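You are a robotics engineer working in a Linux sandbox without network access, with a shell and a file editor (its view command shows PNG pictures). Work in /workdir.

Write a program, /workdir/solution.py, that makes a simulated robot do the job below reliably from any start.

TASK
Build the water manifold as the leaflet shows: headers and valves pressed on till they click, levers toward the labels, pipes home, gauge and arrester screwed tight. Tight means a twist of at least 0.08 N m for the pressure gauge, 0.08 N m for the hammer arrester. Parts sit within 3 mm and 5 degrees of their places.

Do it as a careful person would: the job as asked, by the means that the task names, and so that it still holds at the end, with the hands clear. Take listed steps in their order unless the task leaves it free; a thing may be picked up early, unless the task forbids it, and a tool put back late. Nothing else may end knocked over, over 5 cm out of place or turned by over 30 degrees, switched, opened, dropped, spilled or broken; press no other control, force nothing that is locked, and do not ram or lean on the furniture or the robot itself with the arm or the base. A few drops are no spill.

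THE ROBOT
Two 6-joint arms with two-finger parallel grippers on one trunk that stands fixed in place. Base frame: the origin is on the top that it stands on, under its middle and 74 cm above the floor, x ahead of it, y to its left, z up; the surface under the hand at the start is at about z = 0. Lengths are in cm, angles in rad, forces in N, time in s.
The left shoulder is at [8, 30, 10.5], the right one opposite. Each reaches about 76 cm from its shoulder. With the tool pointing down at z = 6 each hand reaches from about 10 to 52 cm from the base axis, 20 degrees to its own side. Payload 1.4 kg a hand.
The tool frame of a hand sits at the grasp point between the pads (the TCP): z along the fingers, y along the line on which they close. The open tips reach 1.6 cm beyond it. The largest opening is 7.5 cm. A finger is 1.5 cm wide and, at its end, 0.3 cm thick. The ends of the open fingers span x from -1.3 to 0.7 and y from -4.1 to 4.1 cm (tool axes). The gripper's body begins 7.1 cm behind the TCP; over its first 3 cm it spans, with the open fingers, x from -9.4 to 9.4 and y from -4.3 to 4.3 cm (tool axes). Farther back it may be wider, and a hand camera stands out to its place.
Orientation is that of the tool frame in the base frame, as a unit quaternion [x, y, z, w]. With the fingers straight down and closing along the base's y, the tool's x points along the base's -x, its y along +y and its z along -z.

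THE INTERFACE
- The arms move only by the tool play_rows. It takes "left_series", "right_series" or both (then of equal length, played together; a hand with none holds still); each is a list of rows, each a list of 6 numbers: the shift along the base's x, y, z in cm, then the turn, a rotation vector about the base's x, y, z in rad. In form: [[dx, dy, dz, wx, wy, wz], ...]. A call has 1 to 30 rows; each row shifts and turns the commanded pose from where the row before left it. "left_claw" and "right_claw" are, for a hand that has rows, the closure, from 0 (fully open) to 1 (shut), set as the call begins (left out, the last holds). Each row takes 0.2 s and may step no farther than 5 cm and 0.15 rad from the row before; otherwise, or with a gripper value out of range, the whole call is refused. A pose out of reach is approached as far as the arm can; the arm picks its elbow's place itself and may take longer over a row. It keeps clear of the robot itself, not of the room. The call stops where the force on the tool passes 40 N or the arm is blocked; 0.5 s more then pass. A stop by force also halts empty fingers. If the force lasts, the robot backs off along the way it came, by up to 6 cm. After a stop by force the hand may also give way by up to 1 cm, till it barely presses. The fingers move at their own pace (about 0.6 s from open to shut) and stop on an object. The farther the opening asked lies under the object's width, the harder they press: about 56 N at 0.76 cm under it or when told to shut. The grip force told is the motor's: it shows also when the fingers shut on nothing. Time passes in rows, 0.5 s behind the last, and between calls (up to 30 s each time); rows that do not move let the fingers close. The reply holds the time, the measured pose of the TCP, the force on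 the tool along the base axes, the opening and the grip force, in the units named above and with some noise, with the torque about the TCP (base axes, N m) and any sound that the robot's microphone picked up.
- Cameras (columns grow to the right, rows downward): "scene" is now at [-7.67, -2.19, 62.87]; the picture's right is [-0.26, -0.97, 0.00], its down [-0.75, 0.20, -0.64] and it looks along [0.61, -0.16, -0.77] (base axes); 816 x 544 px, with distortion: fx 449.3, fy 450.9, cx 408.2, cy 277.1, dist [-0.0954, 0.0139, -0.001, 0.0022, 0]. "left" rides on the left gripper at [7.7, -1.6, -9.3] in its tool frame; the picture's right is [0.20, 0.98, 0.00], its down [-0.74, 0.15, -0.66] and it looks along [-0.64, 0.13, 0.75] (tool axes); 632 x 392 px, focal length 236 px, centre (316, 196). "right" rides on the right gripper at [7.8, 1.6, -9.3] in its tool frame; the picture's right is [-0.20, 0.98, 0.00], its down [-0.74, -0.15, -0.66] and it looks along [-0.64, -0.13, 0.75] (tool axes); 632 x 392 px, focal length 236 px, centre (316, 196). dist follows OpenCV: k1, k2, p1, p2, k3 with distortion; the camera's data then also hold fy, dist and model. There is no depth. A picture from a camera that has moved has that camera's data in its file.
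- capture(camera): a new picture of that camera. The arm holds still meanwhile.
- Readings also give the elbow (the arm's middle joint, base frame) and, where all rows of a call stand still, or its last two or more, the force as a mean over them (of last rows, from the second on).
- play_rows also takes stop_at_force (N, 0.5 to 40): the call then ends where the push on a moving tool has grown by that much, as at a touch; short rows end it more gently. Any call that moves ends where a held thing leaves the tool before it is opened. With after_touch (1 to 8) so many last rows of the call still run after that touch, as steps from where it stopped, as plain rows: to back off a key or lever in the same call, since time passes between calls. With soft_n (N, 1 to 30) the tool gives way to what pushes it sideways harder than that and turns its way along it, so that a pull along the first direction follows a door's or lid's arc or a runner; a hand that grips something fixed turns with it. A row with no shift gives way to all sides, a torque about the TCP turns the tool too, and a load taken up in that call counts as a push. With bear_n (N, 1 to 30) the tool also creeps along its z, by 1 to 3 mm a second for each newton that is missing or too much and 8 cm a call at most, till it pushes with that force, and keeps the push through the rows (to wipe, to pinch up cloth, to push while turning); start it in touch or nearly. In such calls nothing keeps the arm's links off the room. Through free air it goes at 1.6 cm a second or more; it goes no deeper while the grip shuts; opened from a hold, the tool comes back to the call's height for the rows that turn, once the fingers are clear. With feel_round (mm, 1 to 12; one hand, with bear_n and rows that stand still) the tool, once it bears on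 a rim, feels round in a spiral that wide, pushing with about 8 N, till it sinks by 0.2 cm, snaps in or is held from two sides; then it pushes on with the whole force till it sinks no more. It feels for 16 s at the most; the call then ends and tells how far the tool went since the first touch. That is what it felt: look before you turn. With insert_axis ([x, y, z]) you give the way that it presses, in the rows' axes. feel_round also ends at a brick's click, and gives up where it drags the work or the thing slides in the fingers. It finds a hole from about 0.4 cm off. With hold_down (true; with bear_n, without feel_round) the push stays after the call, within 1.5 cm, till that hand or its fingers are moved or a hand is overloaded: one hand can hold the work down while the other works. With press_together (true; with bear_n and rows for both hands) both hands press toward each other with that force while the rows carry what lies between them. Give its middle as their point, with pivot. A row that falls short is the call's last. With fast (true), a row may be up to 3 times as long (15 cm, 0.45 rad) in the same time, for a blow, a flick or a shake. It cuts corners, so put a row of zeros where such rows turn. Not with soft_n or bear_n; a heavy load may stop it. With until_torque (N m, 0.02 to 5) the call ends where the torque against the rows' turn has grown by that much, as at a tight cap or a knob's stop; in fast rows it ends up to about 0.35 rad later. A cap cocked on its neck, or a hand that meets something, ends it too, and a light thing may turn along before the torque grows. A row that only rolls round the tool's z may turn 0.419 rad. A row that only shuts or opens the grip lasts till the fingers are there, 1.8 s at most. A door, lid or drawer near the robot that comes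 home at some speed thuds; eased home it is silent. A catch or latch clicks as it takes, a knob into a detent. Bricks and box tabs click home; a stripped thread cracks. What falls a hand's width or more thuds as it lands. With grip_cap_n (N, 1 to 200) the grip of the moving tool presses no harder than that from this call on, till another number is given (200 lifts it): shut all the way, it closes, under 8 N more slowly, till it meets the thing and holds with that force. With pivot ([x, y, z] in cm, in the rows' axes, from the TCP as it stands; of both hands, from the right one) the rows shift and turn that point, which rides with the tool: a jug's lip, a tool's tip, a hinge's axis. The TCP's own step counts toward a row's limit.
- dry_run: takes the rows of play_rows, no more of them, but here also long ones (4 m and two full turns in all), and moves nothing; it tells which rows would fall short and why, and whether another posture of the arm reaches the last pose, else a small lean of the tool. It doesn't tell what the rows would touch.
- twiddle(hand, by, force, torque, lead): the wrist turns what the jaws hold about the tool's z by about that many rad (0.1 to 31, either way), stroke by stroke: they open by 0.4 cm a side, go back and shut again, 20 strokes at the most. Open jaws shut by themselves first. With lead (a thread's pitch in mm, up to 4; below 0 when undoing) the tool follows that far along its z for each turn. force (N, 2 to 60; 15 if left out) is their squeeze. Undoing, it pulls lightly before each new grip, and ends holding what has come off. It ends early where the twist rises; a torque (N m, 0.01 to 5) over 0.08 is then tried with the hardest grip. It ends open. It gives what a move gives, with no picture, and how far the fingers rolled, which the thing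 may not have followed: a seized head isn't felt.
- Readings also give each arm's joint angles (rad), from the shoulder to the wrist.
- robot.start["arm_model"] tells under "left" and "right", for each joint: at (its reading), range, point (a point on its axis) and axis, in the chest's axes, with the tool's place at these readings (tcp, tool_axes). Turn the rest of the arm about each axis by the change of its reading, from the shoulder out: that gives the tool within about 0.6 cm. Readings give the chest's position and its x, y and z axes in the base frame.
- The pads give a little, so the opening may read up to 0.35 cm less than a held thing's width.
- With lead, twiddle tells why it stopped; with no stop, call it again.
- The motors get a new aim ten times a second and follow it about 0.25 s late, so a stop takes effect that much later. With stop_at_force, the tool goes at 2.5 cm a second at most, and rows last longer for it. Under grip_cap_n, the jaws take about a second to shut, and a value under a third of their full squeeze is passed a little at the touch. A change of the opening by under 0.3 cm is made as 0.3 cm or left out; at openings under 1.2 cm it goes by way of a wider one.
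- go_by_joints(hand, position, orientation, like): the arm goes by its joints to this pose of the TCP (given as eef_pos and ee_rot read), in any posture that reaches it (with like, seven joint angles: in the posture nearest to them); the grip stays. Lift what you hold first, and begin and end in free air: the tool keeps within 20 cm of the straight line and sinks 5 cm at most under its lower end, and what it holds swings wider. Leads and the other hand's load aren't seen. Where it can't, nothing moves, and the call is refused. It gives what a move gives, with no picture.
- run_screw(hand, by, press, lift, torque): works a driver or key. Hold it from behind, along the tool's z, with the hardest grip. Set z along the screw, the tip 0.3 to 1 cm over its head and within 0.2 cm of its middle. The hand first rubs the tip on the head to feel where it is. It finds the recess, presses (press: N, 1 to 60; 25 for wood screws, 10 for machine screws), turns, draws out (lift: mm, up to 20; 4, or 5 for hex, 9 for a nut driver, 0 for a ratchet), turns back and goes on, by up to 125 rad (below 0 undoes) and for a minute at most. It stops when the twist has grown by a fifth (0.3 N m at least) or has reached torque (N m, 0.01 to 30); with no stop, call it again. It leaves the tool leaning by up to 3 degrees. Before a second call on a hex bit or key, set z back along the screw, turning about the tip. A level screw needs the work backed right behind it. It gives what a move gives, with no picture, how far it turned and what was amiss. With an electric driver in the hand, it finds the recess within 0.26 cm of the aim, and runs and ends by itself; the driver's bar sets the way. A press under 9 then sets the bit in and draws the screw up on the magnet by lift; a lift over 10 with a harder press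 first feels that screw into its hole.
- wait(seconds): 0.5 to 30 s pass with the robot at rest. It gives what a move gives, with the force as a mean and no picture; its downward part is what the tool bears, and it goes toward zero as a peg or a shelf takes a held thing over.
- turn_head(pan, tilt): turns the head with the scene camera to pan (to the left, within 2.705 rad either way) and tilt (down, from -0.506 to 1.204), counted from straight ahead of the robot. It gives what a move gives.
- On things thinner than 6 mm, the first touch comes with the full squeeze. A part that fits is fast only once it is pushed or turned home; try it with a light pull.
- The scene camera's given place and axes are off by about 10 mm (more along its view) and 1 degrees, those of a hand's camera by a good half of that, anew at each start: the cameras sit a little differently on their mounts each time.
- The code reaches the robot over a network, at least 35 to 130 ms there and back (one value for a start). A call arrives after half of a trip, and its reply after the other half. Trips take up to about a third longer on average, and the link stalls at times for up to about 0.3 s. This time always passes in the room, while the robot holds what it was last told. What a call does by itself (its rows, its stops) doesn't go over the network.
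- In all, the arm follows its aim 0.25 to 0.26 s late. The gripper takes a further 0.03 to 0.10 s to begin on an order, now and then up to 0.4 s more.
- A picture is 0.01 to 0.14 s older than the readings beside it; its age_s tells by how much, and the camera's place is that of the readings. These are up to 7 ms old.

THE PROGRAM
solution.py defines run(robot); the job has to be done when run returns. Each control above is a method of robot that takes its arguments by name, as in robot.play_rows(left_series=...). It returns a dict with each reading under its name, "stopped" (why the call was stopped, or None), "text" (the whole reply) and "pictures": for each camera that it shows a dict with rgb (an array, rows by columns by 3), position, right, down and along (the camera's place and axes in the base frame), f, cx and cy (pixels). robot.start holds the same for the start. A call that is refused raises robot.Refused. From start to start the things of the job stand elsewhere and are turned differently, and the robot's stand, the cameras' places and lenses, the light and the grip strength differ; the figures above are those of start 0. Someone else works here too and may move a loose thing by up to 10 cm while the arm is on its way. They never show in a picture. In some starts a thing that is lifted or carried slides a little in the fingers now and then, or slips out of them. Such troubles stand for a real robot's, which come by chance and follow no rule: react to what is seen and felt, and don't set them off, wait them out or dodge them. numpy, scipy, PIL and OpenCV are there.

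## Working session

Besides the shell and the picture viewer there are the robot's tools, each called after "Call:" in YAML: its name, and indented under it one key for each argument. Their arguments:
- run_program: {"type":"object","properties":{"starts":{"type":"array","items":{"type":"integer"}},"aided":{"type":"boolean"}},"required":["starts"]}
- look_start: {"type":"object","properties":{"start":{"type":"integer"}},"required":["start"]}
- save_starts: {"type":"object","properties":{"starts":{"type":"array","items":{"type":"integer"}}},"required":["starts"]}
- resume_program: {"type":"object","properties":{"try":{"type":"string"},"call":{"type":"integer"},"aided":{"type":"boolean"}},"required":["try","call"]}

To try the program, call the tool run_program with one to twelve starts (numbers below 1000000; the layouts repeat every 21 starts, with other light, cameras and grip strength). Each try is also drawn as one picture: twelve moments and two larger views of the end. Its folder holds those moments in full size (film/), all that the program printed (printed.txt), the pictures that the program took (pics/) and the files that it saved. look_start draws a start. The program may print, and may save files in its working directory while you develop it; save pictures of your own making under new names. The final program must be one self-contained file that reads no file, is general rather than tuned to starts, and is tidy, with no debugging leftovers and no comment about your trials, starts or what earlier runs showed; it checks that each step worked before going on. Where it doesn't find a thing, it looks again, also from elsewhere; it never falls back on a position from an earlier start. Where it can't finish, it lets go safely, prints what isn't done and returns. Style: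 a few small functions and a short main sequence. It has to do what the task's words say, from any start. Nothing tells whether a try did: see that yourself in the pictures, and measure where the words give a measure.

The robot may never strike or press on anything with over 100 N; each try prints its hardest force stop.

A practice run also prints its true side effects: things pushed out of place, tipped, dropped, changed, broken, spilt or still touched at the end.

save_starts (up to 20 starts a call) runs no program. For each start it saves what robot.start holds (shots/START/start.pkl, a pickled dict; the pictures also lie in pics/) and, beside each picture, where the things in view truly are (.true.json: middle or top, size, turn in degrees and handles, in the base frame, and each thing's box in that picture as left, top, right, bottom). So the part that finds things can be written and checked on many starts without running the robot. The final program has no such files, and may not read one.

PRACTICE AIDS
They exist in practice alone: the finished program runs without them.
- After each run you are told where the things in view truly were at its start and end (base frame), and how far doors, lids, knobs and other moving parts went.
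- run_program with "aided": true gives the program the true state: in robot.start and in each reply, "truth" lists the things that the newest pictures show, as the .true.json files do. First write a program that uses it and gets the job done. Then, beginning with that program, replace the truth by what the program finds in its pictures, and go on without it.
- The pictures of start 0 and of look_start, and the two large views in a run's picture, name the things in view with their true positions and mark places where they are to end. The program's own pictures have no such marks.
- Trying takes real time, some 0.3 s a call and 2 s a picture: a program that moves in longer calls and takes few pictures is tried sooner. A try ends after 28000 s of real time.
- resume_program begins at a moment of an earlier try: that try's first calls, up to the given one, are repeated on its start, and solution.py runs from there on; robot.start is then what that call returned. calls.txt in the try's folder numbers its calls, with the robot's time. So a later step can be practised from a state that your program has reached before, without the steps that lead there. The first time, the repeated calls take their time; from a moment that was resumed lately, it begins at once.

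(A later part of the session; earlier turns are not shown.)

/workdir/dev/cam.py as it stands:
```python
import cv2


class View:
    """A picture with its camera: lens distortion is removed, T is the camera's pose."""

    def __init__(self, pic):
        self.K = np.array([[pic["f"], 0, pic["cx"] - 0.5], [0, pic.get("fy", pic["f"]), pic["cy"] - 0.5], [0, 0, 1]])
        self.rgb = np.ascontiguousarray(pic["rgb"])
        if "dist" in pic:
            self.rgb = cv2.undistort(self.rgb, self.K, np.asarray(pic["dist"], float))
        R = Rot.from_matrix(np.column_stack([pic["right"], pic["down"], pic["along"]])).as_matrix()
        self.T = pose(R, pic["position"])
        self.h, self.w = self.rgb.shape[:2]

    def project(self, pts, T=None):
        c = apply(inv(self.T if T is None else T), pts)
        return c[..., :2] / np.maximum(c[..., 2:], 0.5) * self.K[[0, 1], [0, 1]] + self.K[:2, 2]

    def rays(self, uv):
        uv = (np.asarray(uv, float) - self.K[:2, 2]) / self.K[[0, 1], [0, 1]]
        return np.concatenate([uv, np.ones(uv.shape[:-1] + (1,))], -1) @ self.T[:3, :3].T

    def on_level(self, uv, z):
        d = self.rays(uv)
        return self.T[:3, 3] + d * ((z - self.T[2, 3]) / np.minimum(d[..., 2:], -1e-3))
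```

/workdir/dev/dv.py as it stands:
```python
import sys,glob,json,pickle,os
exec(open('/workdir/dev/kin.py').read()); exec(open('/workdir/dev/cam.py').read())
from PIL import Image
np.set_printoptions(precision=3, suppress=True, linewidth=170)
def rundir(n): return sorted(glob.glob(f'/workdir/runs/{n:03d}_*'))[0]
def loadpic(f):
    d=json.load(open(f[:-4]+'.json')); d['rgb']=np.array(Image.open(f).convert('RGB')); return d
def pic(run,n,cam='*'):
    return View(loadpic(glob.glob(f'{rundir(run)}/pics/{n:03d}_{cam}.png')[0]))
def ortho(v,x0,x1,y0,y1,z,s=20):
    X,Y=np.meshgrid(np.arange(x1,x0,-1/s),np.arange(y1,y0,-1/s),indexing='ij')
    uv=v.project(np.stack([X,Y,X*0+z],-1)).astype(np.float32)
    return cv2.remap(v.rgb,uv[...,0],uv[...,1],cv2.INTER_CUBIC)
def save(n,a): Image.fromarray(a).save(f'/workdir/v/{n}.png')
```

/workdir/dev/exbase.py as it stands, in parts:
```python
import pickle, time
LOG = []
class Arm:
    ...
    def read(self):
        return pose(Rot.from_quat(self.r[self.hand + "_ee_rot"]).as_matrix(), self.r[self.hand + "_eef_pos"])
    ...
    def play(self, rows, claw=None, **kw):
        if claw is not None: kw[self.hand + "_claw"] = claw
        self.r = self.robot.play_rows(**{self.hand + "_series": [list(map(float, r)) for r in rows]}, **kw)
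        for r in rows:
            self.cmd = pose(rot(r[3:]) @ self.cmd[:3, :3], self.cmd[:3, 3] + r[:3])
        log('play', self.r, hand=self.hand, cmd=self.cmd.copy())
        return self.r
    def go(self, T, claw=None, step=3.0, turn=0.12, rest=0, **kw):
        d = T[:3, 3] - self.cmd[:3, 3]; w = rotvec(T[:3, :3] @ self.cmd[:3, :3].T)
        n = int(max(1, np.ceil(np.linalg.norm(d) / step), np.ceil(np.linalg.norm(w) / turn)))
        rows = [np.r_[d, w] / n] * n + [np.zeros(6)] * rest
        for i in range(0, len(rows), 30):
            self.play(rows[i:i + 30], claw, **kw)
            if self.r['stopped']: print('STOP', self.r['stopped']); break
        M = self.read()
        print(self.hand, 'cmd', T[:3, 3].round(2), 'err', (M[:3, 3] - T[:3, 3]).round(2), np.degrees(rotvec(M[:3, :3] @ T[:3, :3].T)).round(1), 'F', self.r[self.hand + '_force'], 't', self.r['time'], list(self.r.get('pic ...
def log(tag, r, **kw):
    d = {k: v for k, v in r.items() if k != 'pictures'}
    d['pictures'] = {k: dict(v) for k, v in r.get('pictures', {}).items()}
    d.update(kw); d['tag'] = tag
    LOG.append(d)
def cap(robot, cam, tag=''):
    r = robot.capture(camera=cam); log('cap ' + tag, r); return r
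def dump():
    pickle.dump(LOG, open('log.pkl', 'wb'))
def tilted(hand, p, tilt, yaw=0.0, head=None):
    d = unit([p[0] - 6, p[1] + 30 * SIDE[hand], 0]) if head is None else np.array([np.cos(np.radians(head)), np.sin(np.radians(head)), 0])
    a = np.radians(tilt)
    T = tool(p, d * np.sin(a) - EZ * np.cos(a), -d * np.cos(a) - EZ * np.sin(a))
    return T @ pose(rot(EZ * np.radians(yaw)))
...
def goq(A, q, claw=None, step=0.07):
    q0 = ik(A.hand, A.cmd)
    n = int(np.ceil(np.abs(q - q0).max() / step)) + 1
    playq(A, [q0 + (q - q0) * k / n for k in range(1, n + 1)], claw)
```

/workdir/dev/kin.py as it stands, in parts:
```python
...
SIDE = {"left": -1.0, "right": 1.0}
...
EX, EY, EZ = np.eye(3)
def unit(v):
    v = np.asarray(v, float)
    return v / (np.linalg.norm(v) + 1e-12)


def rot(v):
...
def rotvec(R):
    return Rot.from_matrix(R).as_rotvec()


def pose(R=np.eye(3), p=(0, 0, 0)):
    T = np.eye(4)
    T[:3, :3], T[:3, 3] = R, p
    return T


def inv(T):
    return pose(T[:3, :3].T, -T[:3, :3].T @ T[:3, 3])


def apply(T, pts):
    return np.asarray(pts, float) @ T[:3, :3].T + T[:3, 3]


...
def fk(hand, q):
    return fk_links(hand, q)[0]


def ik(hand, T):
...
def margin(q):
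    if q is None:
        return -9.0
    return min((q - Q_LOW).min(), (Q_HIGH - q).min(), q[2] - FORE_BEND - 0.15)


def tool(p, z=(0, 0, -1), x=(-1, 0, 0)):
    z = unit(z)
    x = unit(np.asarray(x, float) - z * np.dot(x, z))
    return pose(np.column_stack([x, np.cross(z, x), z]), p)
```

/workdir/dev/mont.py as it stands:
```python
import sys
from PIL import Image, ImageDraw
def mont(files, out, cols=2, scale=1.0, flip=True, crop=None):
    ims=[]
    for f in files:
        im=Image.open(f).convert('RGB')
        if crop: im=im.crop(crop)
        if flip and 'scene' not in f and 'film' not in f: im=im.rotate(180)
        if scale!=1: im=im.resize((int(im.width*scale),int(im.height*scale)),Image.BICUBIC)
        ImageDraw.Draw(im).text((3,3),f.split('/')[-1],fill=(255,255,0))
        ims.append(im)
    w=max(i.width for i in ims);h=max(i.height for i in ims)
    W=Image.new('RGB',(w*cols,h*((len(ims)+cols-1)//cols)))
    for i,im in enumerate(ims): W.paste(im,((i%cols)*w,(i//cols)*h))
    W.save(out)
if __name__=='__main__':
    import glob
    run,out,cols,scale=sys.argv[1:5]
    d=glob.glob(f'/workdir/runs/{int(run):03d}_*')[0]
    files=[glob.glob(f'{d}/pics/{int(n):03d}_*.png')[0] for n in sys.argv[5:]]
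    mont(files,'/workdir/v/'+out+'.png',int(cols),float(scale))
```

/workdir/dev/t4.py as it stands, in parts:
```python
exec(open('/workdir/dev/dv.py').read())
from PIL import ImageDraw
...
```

```bash
cd /workdir; cat > dev/t5.py <<'EOF'
exec(open('/workdir/dev/dv.py').read())
from scipy.optimize import least_squares
# plate frame: origin plate centre, top surface
P0=np.array([ -7.2,2.75, 8.85,5.5, 8.85,3.35, -14.0,-2.85, 4.7,1.9,5.0,2.0, -7.2,2.75])
def rects(P):
    r=[]
    for i in range(4): r.append((P[0],P[2]-P[3]*i,P[9],P[8],0))
    r+= [(P[1],P[4],P[9],P[8],0),(P[1],P[5],P[9],P[8],0),(P[12],P[6],P[11],P[10],1),(P[13],P[7],P[11],P[10],2),(0,0,20,36,3)]
    return r
CH=np.array([[.55,.45,-.6],[1,-.8,-.2],[-.8,0,.8],[-1,0,1]])
def edges(P):
    pts=[];nrm=[];ch=[]
    for x,y,a,b,k in rects(P):
        for n,t,h,l in [((1,0),(0,1),a,b),((-1,0),(0,1),a,b),((0,1),(1,0),b,a),((0,-1),(1,0),b,a)]:
            if k==3 and n!=(1,0): pass
            N={1.9:3,2.0:3}.get(round(l,1),0)
            N=(24 if k==3 else 6 if n[0] else 3)
            for u in (np.arange(N)+.5)/N-.5:
                pts.append([x+n[0]*h/2+t[0]*u*l*.9,y+n[1]*h/2+t[1]*u*l*.9,0]);nrm.append([*n,0]);ch.append(k)
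    return np.array(pts),np.array(nrm,float),np.array(ch)
def search(v,T,pts,nrm,ch,reach):
    uv=v.project(pts,T); t=v.project(pts+np.cross(EZ,nrm)*.05,T)-uv; o=v.project(pts+nrm*.05,T)-uv
    n=np.c_[t[:,1],-t[:,0]]; n/=np.linalg.norm(n,axis=1)[:,None]+1e-9; n*=np.sign((n*o).sum(1))[:,None]
    s=np.arange(-reach-2,reach+2.01,.5)
    xy=(uv[:,None]+s[None,:,None]*n[:,None]).astype(np.float32)
    f=(cv2.remap(v.log,xy[...,0],xy[...,1],cv2.INTER_LINEAR)*CH[ch][:,None]).sum(-1)
    g=(f[:,:-6]+f[:,1:-5]+f[:,2:-4]-f[:,4:-2]-f[:,5:-1]-f[:,6:])/3; s=s[3:-3]
    k=np.argmax((g*np.exp(-.5*(s/reach)**2))[:,1:-1],1)+1; i=np.arange(len(k))
    a,b,c=g[i,k-1],g[i,k],g[i,k+1]
    off=s[k]+.5*np.clip(.5*(a-c)/np.minimum(a-2*b+c,-1e-6),-1,1)
    ok=(b>.12)&(uv[:,0]>4)&(uv[:,0]<v.w-5)&(uv[:,1]>4)&(uv[:,1]<v.h-5)&(apply(inv(T),pts)[:,2]>3)
    ok&=v.free[np.clip(uv[:,1],0,v.h-1).astype(int),np.clip(uv[:,0],0,v.w-1).astype(int)]
    return uv+n*off[:,None],n,ok
def nudge(T,x): return T@pose(rot(x[3:]),x[:3])
def track(v,P):
    pts,nrm,ch=edges(P); T=inv(pose(p=(36.3,-10,1.3)))@v.T
    best=[]
    for a in np.radians(np.arange(-6,6.1,1.5)):
      for b in np.radians(np.arange(-6,6.1,1.5)):
        T1=nudge(T,[0,0,0,a,b,0]); m,n,ok=search(v,T1,pts,nrm,ch,5); best.append((ok.sum(),a,b))
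    _,a,b=max(best); T=nudge(T,[0,0,0,a,b,0])
    for reach in [12,10,8,6,4,3,2,2]:
        m,n,ok=search(v,T,pts,nrm,ch,reach)
        r=least_squares(lambda x:np.r_[((v.project(pts[ok],nudge(T,x))-m[ok])*n[ok]).sum(1),x*[1,1,1,10,10,10]],np.zeros(6),loss='cauchy',f_scale=reach/4)
        T=nudge(T,r.x)
    return T,m,n,ok,np.median(np.abs(r.fun))
FM={}
def prep(v,h):
    v.log=np.log(v.rgb.astype(np.float32)+8)
    m=np.ones((v.h,v.w),np.uint8)
    polys=[[(130,0),(515,0),(515,55),(462,135),(387,222),(365,190),(365,75),(220,70),(255,250),(120,150),(95,110)]]
    for p in polys:
        p=np.array(p); p=np.c_[631-p[:,0],391-p[:,1]] if h=='right' else np.c_[p[:,0],391-p[:,1]]
        cv2.fillPoly(m,[p],0)
    v.free=cv2.erode(m,np.ones((15,15)))>0
if __name__=='__main__':
  data=[]
  P=P0
  for s in [3,11,7,13,9,20]:
    L=pickle.load(open(f'runs/006_start{s}/log.pkl','rb'))
    for i,d in enumerate(L):
        if d['tag'].startswith('cap'):
            h,p=list(d['pictures'].items())[0]; v=View(p); prep(v,h)
            T,m,n,ok,res=track(v,P)
            rd={k:x for k,x in L[i-1].items() if k not in('pictures','truth','text')}
            data.append(dict(s=s,h=h,T=T,m=m,n=n,ok=ok,res=res,Tn=v.T,rd=rd,K=v.K,i=i))
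    print(s,np.round([d['res'] for d in data if d['s']==s],2),[int(d['ok'].sum()) for d in data if d['s']==s])
    del L
  pickle.dump(data,open('dev/tracks.pkl','wb'))
EOF
time python3 dev/t5.py
```

```text
3 [0.14 0.09 0.21 0.12 0.14 0.15 0.09 0.11 0.12 0.13 0.16 0.18 0.2  0.12 0.13 0.14 0.22 0.15 0.11 0.15 0.17 0.17 0.21 0.18 0.15 0.13 0.23 0.12 0.12 0.14 0.14 0.14 0.17
 0.15 0.1  0.17 0.26 0.13 0.15 0.14 0.12 0.14 0.13 0.14 0.17 0.14 0.14 0.15 0.2  0.16 0.11 0.2 ] [150, 161, 129, 176, 157, 146, 159, 180, 171, 174, 168, 169, 177, 196, 144, 168, 168, 145, 165, 136, 166, 129, 171, 148, 142, 162, 141, 148, 199, 142, 114, 193, 177, 186, 154, 160, 150, 169, 172, 134, 129, 136, 114, 129, 190, 173, 172, 184, 149, 132, 138, 154]
11 [0.16 0.16 0.21 0.15 0.17 0.16 0.12 0.15 0.14 0.19 0.18 0.2  0.19 0.16 0.26 0.19 0.83 0.2  0.17 0.11 0.19 0.19 0.94 1.04 0.14 0.4  0.17 0.21 0.26 0.39 0.15 0.17 0.24
 0.22 0.17 0.31 0.2  0.14 0.19 0.22 0.12 0.18 0.18 0.15 0.17 0.18 0.17 0.16 0.29 0.36 0.18 0.15] [149, 161, 123, 175, 165, 135, 143, 179, 162, 165, 164, 173, 170, 195, 139, 164, 99, 142, 157, 127, 164, 125, 93, 77, 141, 131, 166, 145, 140, 111, 155, 186, 178, 184, 159, 123, 132, 180, 161, 95, 127, 141, 97, 135, 153, 160, 177, 172, 151, 112, 143, 125]
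7 [0.1  0.16 0.24 0.14 0.13 0.18 0.13 0.11 0.11 0.11 0.17 0.1  0.17 0.11 0.14 0.1  0.16 0.16 0.15 0.17 0.22 0.23 0.2  0.22 0.2  0.12 0.2  0.14 0.12 0.14 0.13 0.13 0.19
 0.18 0.12 0.26 0.14 0.15 0.13 0.15 0.13 0.14 0.15 0.16 0.16 0.12 0.15 0.14 0.22 0.17 0.11 0.15] [148, 138, 122, 161, 163, 127, 115, 178, 152, 165, 169, 174, 160, 175, 158, 164, 154, 146, 153, 123, 170, 141, 154, 88, 138, 150, 135, 148, 181, 136, 113, 184, 175, 184, 153, 122, 126, 170, 166, 130, 127, 138, 104, 128, 176, 162, 172, 173, 147, 133, 146, 144]
13 [0.08 0.19 0.18 0.18 0.15 0.11 0.16 0.09 0.1  0.11 0.15 0.09 0.16 0.1  0.14 0.1  0.19 0.18 0.16 0.15 0.16 0.19 0.2  0.15 0.18 0.14 0.22 0.14 0.17 0.15 0.14 0.14 0.18
 0.19 0.13 0.17 0.2  0.13 0.16 0.21 0.15 0.14 0.21 0.14 0.16 0.15 0.15 0.15 0.23 0.2  0.11 0.18] [143, 157, 118, 174, 160, 134, 144, 180, 160, 169, 164, 173, 169, 190, 140, 162, 161, 145, 158, 124, 165, 128, 168, 144, 139, 154, 150, 150, 189, 139, 122, 193, 174, 191, 161, 162, 136, 172, 176, 137, 126, 139, 115, 131, 170, 174, 179, 185, 150, 139, 140, 157]
9 [0.13 0.12 0.22 0.12 0.14 0.13 0.09 0.12 0.12 0.13 0.14 0.16 0.19 0.13 0.16 0.15 0.4  0.19 0.11 0.13 0.16 0.32 0.26 0.47 0.17 0.13 0.18 0.2  0.17 0.21 0.13 0.16 0.23
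 0.19 0.16 0.23 0.23 0.19 0.21 0.22 0.17 0.16 0.33 0.18 0.2  0.19 0.2  0.16 0.26 0.27 0.15 0.17] [147, 166, 138, 169, 149, 162, 153, 179, 165, 178, 164, 155, 174, 193, 142, 166, 107, 137, 172, 158, 157, 88, 166, 65, 152, 169, 131, 142, 198, 153, 111, 186, 176, 186, 146, 162, 146, 166, 170, 130, 124, 138, 134, 123, 178, 169, 170, 185, 148, 133, 142, 166]
20 [0.15 0.15 0.16 0.11 0.16 0.16 0.11 0.14 0.13 0.17 0.15 0.16 0.2  0.14 0.2  0.16 0.2  0.19 0.12 0.11 0.18 0.15 0.23 0.16 0.13 0.15 0.19 0.12 0.19 0.12 0.2  0.12 0.15
 0.17 0.17 0.12 0.15 0.13 0.12 0.15 0.12 0.18 0.12 0.22 0.16 0.11 0.15 0.19 0.15 0.12 0.14 0.11] [142, 171, 124, 172, 153, 146, 157, 180, 173, 167, 169, 163, 183, 195, 138, 161, 170, 142, 171, 134, 167, 121, 168, 142, 142, 162, 145, 140, 166, 121, 132, 181, 168, 183, 154, 154, 119, 152, 168, 133, 122, 127, 97, 127, 148, 168, 175, 174, 145, 134, 131, 133]
real	0m29.996s
user	0m29.241s
sys	0m0.254s
```

```bash
cd /workdir; cat > dev/t6.py <<'EOF'
exec(open('/workdir/dev/t5.py').read().split("if __name__")[0])
data=[d for d in pickle.load(open('dev/tracks.pkl','rb')) if d['res']<.25 and d['ok'].sum()>115]
def proj(K,T,p):
    c=apply(inv(T),p); return c[:,:2]/c[:,2:]*K[0,0]+K[:2,2]
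def res(d,T,pts,c=(0,0,0)): 
    K=d['K'].copy();K[:2,2]+=c[:2];K[0,0]+=c[2]
    return ((proj(K,T,pts[d['ok']])-d['m'][d['ok']])*d['n'][d['ok']]).sum(1)
P=np.r_[P0,0,0,0]
for it in range(6):
    pts=edges(P)[0]; dP=[edges(P+1e-3*e)[0] for e in np.eye(len(P))]
    H=np.eye(len(P))*1e-3;g=np.zeros(len(P));rr=[]
    for d in data:
        r=res(d,d['T'],pts,P[-3:]); w=1/(1+(r/.4)**2)
        A=np.array([(res(d,nudge(d['T'],1e-4*e),pts,P[-3:])-r)/1e-4 for e in np.eye(6)]).T
        B=np.array([(res(d,d['T'],p,(P+1e-3*e)[-3:])-r)/1e-3 for p,e in zip(dP,np.eye(len(P)))]).T
        Ai=np.linalg.inv(A.T@(w[:,None]*A)); AB=A.T@(w[:,None]*B)
        H+=B.T@(w[:,None]*B)-AB.T@Ai@AB; g+=B.T@(w*r)-AB.T@Ai@A.T@(w*r)
        d['T']=nudge(d['T'],-Ai@A.T@(w*r)); d['cov']=Ai; rr.append(np.median(abs(r)))
    P=P-np.linalg.solve(H,g)*(it<4); print(np.mean(rr),P)
print(np.sqrt(np.diag(data[0]['cov']))*.3)
pickle.dump(data,open('dev/tracks2.pkl','wb'))
EOF
python3 dev/t6.py
cat > dev/t7.py <<'EOF'
exec(open('/workdir/dev/dv.py').read())
from scipy.optimize import least_squares
data=pickle.load(open('dev/tracks2.pkl','rb'))
W=pose(p=(36.3,-10,1.3))
for s in [3,11,7,13,9,20]:
  for h in ['right','left']:
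    D=[d for d in data if d['s']==s and d['h']==h]
    for d in D:
        r=d['rd']; d['Tt']=pose(Rot.from_quat(r[h+'_ee_rot']).as_matrix(),r[h+'_eef_pos']); d['q']=ik(h,d['Tt']); d['C']=inv(d['Tt'])@d['Tn']
    C=pose(Rot.from_matrix([d['C'][:3,:3] for d in D]).mean().as_matrix(),np.mean([d['C'][:3,3] for d in D],0))
    def err(x,d):
        E=inv(W@d['T'])@fk(h,d['q']+x[:6])@C@pose(rot(x[9:12]),x[6:9])
        return np.r_[E[:3,3],rotvec(E[:3,:3])*20]
    def f(x): return np.r_[np.concatenate([err(x,d) for d in D]),x[:6]*.1,x[6:9]*.1,x[9:12]*10]
    r=least_squares(f,np.zeros(12),loss='soft_l1',f_scale=.2)
    e0=np.array([err(np.zeros(12),d) for d in D]); e=np.array([err(r.x,d) for d in D])
    print(s,h,len(D),'raw',np.sqrt((e0**2).mean(0)).round(2),'fit',e.std(0).round(2),'dq',np.degrees(r.x[:6]).round(1),r.x[6:9].round(2),np.degrees(r.x[9:]).round(1))
print(C[:3])
EOF
python3 dev/t7.py
```

```text
0.16510072236708684 [ -7.199   2.771   8.796   5.504   8.804   3.303 -14.03   -2.956   4.685   1.885   4.101   1.305  -7.199   2.775  -0.137   0.264  -0.158]
0.303436015892106 [ -7.203   2.777   8.774   5.502   8.781   3.281 -14.083  -3.01    4.686   1.882   4.098   1.298  -7.201   2.783  -0.147   0.398  -0.234]
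0.20457083559497802 [ -7.204   2.778   8.772   5.504   8.781   3.281 -14.088  -3.017   4.682   1.88    4.101   1.294  -7.2     2.784  -0.164   0.4    -0.215]
0.14617207525561796 [ -7.202   2.779   8.773   5.504   8.783   3.283 -14.082  -3.012   4.681   1.879   4.105   1.29   -7.197   2.781  -0.192   0.409  -0.204]
0.14295804336868706 [ -7.202   2.779   8.773   5.504   8.783   3.283 -14.082  -3.012   4.681   1.879   4.105   1.29   -7.197   2.781  -0.192   0.409  -0.204]
0.14160799477698274 [ -7.202   2.779   8.773   5.504   8.783   3.283 -14.082  -3.012   4.681   1.879   4.105   1.29   -7.197   2.781  -0.192   0.409  -0.204]
[0.025 0.033 0.014 0.001 0.001 0.001]
3 right 26 raw [0.43 0.38 0.24 0.13 0.16 0.08] fit [0.06 0.08 0.1  0.06 0.08 0.06] dq [ 0.  -0.4  2.3 -2.4 -0.2 -0.1] [-0.26  0.27 -0.36] [-0. -0.  0.]
3 left 23 raw [0.52 0.22 0.78 0.48 0.61 1.17] fit [0.11 0.13 0.1  0.06 0.09 0.08] dq [-0.1  1.7 -0.8  1.1  1.  -3.5] [-0.37  0.3   0.34] [-0.4  0.1  0.1]
11 right 21 raw [0.9  1.11 1.41 0.19 0.7  1.57] fit [0.13 0.09 0.16 0.14 0.2  0.15] dq [ 0.3 -0.   0.9 -1.   0.4 -4.4] [ 0.03 -0.82  1.09] [-0.1 -0.9 -0.7]
11 left 19 raw [1.2  0.83 1.99 1.11 0.5  0.49] fit [0.21 0.14 0.2  0.2  0.1  0.2 ] dq [ 2.4 -1.   3.2 -5.5  2.3  1.8] [-0.09  0.44  0.98] [-0.1 -0.3 -0.3]
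7 right 24 raw [0.95 1.   1.18 2.03 1.11 0.88] fit [0.39 0.49 0.48 0.29 0.17 0.17] dq [-2.7  4.1 -3.8  6.7 -0.8 -2.8] [ 0.3  -0.34  1.46] [0.4 0.  0. ]
7 left 23 raw [0.55 0.72 1.4  0.47 0.4  0.52] fit [0.09 0.07 0.13 0.12 0.09 0.08] dq [ 0.9 -0.2  2.3 -3.1  0.9 -0.9] [-0.39 -0.05  0.61] [-0.4 -0.4 -0.3]
13 right 26 raw [0.5  0.89 1.2  0.14 0.37 0.81] fit [0.09 0.11 0.13 0.1  0.13 0.09] dq [-0.2  0.3  1.  -0.8  0.2 -2.6] [ 0.16 -0.59  0.8 ] [-0.2 -0.3 -0.3]
13 left 25 raw [0.23 0.62 0.98 0.39 0.34 0.33] fit [0.13 0.09 0.14 0.11 0.1  0.12] dq [ 0.1 -0.   1.4 -1.9 -0.7  0.2] [ 0.16 -0.2   0.47] [-0.6 -0.5 -0.4]
9 right 22 raw [0.68 0.71 0.81 0.56 0.72 2.05] fit [0.15 0.25 0.15 0.12 0.13 0.12] dq [-1.1 -1.5  3.8 -4.5 -2.6  4.8] [-0.29  0.3   0.1 ] [ 0.1 -0.2 -0.2]
9 left 22 raw [0.52 1.14 0.48 0.18 0.28 0.35] fit [0.13 0.1  0.15 0.12 0.13 0.16] dq [-0.   0.4  0.6 -0.1  0.5 -1.1] [ 0.18 -0.89 -0.67] [-0.5 -0.2 -0.2]
20 right 26 raw [0.79 1.12 0.97 0.79 0.4  0.39] fit [0.15 0.11 0.16 0.13 0.16 0.15] dq [ 1.  -1.3  3.2 -4.4  1.2  0.8] [ 0.54 -0.18  0.18] [0.1 0.3 0.2]
20 left 25 raw [0.64 0.49 1.52 0.45 0.41 1.22] fit [0.13 0.12 0.16 0.14 0.13 0.15] dq [ 1.2  0.6  0.2 -1.   2.8 -2.2] [ 0.29 -0.11  0.96] [-0.4 -0.6 -0.5]
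[[ 0.206 -0.739 -0.642  7.712]
 [ 0.979  0.155  0.136 -1.657]
 [-0.001 -0.656  0.755 -9.43 ]]
```

```bash
cd /workdir
cat > dev/ex3.py <<'EOF'
def look(A, cam, target, roll_x=None):
    """tool pose so that the hand camera sits at cam and looks at target"""
    s = SIDE[A.hand]
    C = pose(np.array([[-.203 * s, -.739, -.642], [.979, -.154 * s, -.134 * s], [0, -.656, .755]]), (7.7, 1.6 * s, -9.35))
    C[:3, :3] = Rot.from_matrix(C[:3, :3]).as_matrix()
    best = None
    for a in np.radians(np.arange(0, 360, 5)):
      for dn in (0, .15, .3, .45):
        z = unit(np.array(target, float) - cam)
        T = tool(cam, z, (0.01, 1, 0.3)) @ pose(rot(EZ * a)) @ pose(rot(-EX * dn)) @ inv(C)
        m = margin(ik(A.hand, T)) + dn * .5 - 10 * max(0, 9 - T[2, 3]) - 10 * max(0, T[0, 3] - 51)
        if best is None or m > best[0]: best = m, T
    print('look', round(best[0], 2), best[1][:3, 3].round(1))
    return best[1]
def run(robot):
    R, L = Arm(robot, 'right'), Arm(robot, 'left')
    R.go(tilted('right', (20, -50, 22), 30))
    R.go(tilted('right', (30, -6, 16), 10, head=0))
    L.go(tilted('left', (35, 25, 20), 30))
    for c in [(30, 20, 24), (24, 18, 20)]:
        goq(L, ik('left', look(L, np.array(c), (30, -6, 22)))); cap(robot, 'left')
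    R.go(tilted('right', (30, -6, 16), 10, head=0) @ pose(rot(EZ * 1.5))); cap(robot, 'left')
    R.go(tilted('right', (30, -6, 16), 10, head=0) @ pose(rot(-EZ * 1.1))); cap(robot, 'left')
    L.go(tilted('left', (35, 25, 20), 30))
    for p, t in [((49, -19, 15), 10), ((50, -21, 17), 28), ((50, -21, 19), 20), ((49, -12, 19), 25), ((49, -2, 17), 32)]:
        T = tilted('right', p, t + 12, head=5); print(margin(ik('right', T)))
        R.go(T); cap(robot, 'right')
    R.go(tilted('right', (35, -25, 22), 30))
    R.go(tilted('right', (18, -45, 14), 0))
    for A in (R, L):
        if A is L: L.go(tilted('left', (18, 42, 14), 0))
        for c in [0, 0.3, 0.55, 0.8, 1.0]:
            A.play([np.zeros(6)] * 4, c); cap(robot, A.hand)
        A.play([np.zeros(6)] * 4, 0)
    dump()
EOF
sed -i "s/        print(self.hand, 'cmd'/        if VERBOSE: print(self.hand, 'cmd'/; s/^LOG = \[\]/LOG = []; VERBOSE = False/" dev/exbase.py
cat dev/kin.py dev/exbase.py dev/ex3.py > solution.py
```

```text
(no output)
```

Call:
run_program:
  starts: [3]
  aided: true

```text
start 3: the program ran to its end; ended at 61 s after 47 calls; force stops 0; side effects: none; picture: runs/007_start3/film.png
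truly, at the start (base frame, cm): blue plastic pipe middle [40.8, -35.0, 5.4], turned -90.0 degrees; blue plastic pipe middle [40.8, -41.0, 5.4], turned -90.0 degrees; blue plastic pipe middle [40.8, -47.0, 5.4], turned -90.0 degrees; white plastic pipe middle [47.8, -35.0, 5.4], turned -90.0 degrees; red plastic pipe middle [47.8, -41.0, 5.4], turned -90.0 degrees; red plastic pipe middle [47.8, -47.0, 5.4], turned -90.0 degrees; cold water header middle [36.1, 13.5, 3.7], turned 0.0 degrees; pressure gauge middle [26.8, 30.9, 3.2], turned 108.0 degrees; blue lever valve middle [29.4, -47.4, 2.0], turned 3.0 degrees; blue lever valve middle [23.8, -43.9, 2.0], turned 126.0 degrees; blue lever valve middle [24.8, -58.5, 1.1], turned -117.0 degrees; blue lever valve middle [50.0, -23.7, 2.0], turned -164.0 degrees; hot water header middle [36.1, 20.5, 3.7], turned 0.0 degrees; hammer arrester middle [51.1, 23.0, 2.1], turned -129.0 degrees; red lever valve middle [46.9, -56.2, 1.6], turned -156.0 degrees; red lever valve middle [35.6, -41.3, 2.0], turned 174.0 degrees
truly, at the end (base frame, cm): blue plastic pipe middle [40.8, -35.0, 5.4], turned -90.0 degrees; blue plastic pipe middle [40.8, -41.0, 5.4], turned -90.0 degrees; blue plastic pipe middle [40.8, -47.0, 5.4], turned -90.0 degrees; white plastic pipe middle [47.8, -35.0, 5.4], turned -90.0 degrees; red plastic pipe middle [47.8, -41.0, 5.4], turned -90.0 degrees; red plastic pipe middle [47.8, -47.0, 5.4], turned -90.0 degrees; cold water header middle [36.1, 13.5, 3.7], turned 0.0 degrees; pressure gauge middle [26.8, 30.9, 3.2], turned 108.0 degrees; blue lever valve middle [29.4, -47.4, 2.0], turned 3.0 degrees; blue lever valve middle [23.8, -43.9, 2.0], turned 126.0 degrees; blue lever valve middle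 [24.8, -58.5, 1.1], turned -117.0 degrees; blue lever valve middle [50.0, -23.7, 2.0], turned -164.0 degrees; hot water header middle [36.1, 20.5, 3.7], turned 0.0 degrees; hammer arrester middle [51.1, 23.0, 2.1], turned -129.0 degrees; red lever valve middle [46.9, -56.2, 1.6], turned -156.0 degrees; red lever valve middle [35.6, -41.3, 2.0], turned 174.0 degrees
look 0.97 [28.2  8.1 26. ]
look 1.0 [26.9  6.4 22.6]
0.3683839082607694
0.8196267591343815
0.4934791910308618
0.5831410382716085
0.7239602410532378
```

```bash
cd /workdir; ls runs/007_start3/pics/*.png | xargs -n1 basename | tr '\n' ' '; N=($(ls runs/007_start3/pics/*.png | xargs -n1 basename | cut -c1-3 | tail -n +4)); python3 dev/mont.py 7 a 2 1.3 ${N[@]:0:4};  python3 dev/mont.py 7 b 2 1.5 ${N[@]:4:4}
```

```text
000_left.png 000_right.png 000_scene.png 007_left.png 009_left.png 012_left.png 015_left.png 019_right.png 021_right.png 023_right.png 025_right.png 028_right.png 033_right.png 035_right.png 037_right.png 040_right.png 042_right.png 047_left.png 049_left.png 051_left.png 054_left.png 056_left.png 
```

View /workdir/v/a.png

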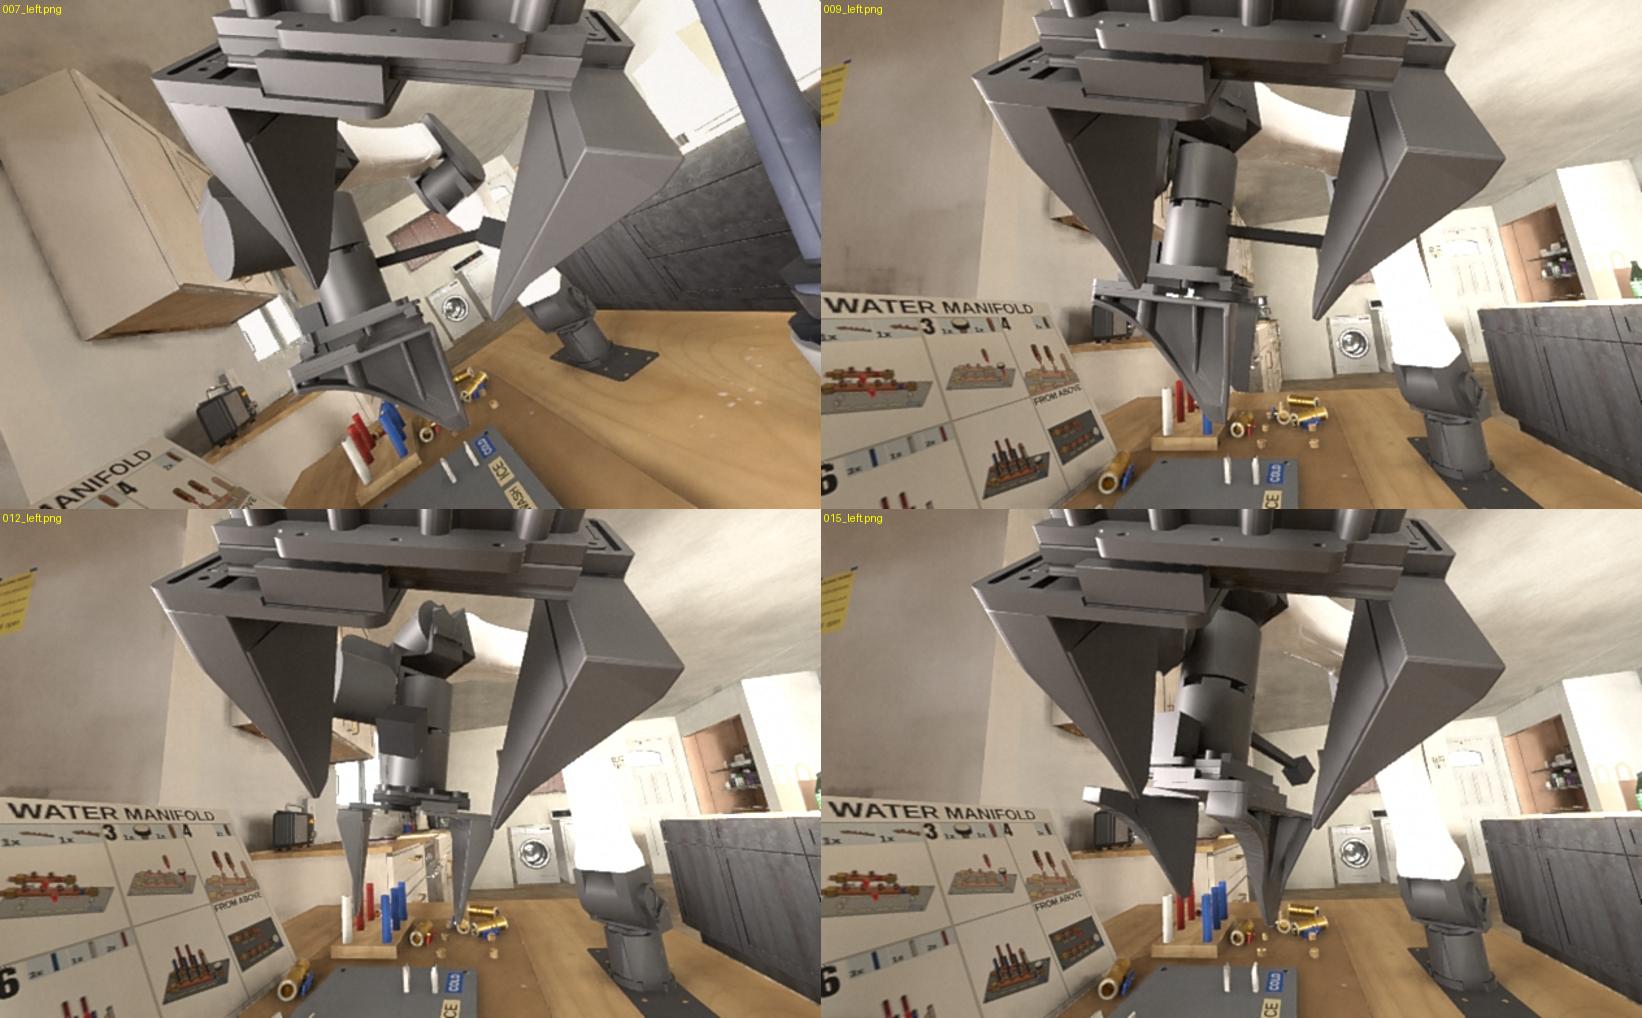

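View /workdir/v/b.png

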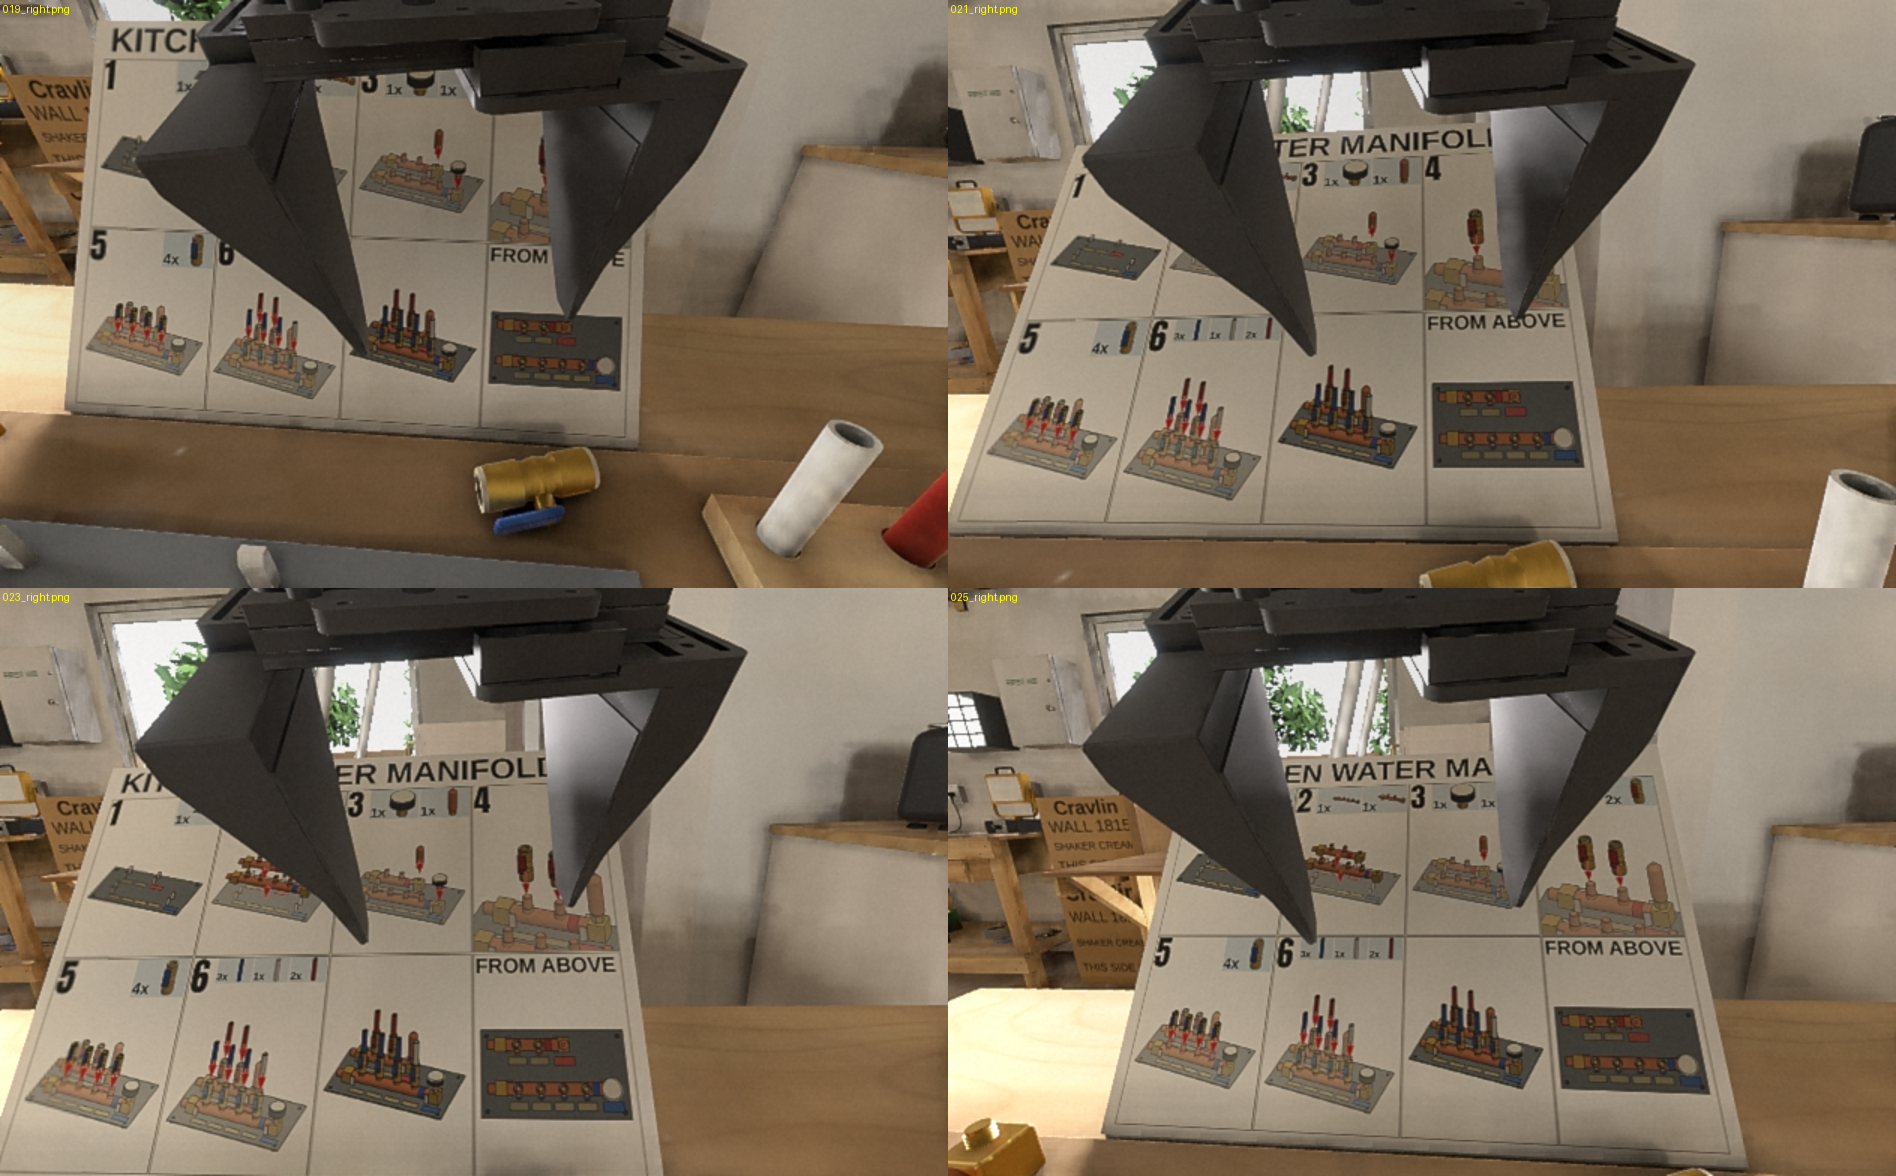

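```bash
cd /workdir; cat > dev/t8.py <<'EOF'
exec(open('/workdir/dev/dv.py').read())
src={21:[(1433,382),(1573,382),(1584,467),(1433,467)],23:[(481,1029),(623,1029),(633,1120),(481,1120)],25:[(1554,1007),(1692,1009),(1709,1095),(1559,1090)]}
off={21:(948,0),23:(0,588),25:(948,588)}
acc=[];S=36
for n in src:
    im=pic(7,n).rgb[::-1,::-1].astype(np.float32)
    p=(np.array(src[n])-off[n]+.5)/1.5-.5
    H=cv2.getPerspectiveTransform(p.astype(np.float32),np.float32([(2,2),(38,2),(38,22),(2,22)])*S)
    w=cv2.warpPerspective(im,H,(40*S,24*S),flags=cv2.INTER_LANCZOS4)
    if acc:
        M=np.eye(3,dtype=np.float32)
        _,M=cv2.findTransformECC(acc[0].mean(2),w.mean(2),M,cv2.MOTION_HOMOGRAPHY,(3,100,1e-6),None,5)
        w=cv2.warpPerspective(w,M,(40*S,24*S),flags=cv2.INTER_LINEAR|cv2.WARP_INVERSE_MAP)
    acc.append(w)
a=np.clip(np.mean(acc,0)*1.7,0,255).astype(np.uint8)
for k in range(2,39):
    cv2.line(a,(k*S,12*S-5),(k*S,12*S+5),(255,255,0)); 
    if k%2==0: cv2.putText(a,str(20-k),(k*S-8,12*S+20),0,.45,(255,255,0))
save('a',a)
im=pic(7,23).rgb[::-1,::-1]
save('b',cv2.resize(im[250:375,10:320],None,fx=5,fy=5,interpolation=cv2.INTER_LANCZOS4))
EOF
python3 dev/t8.py
```

```text
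(no output)
```

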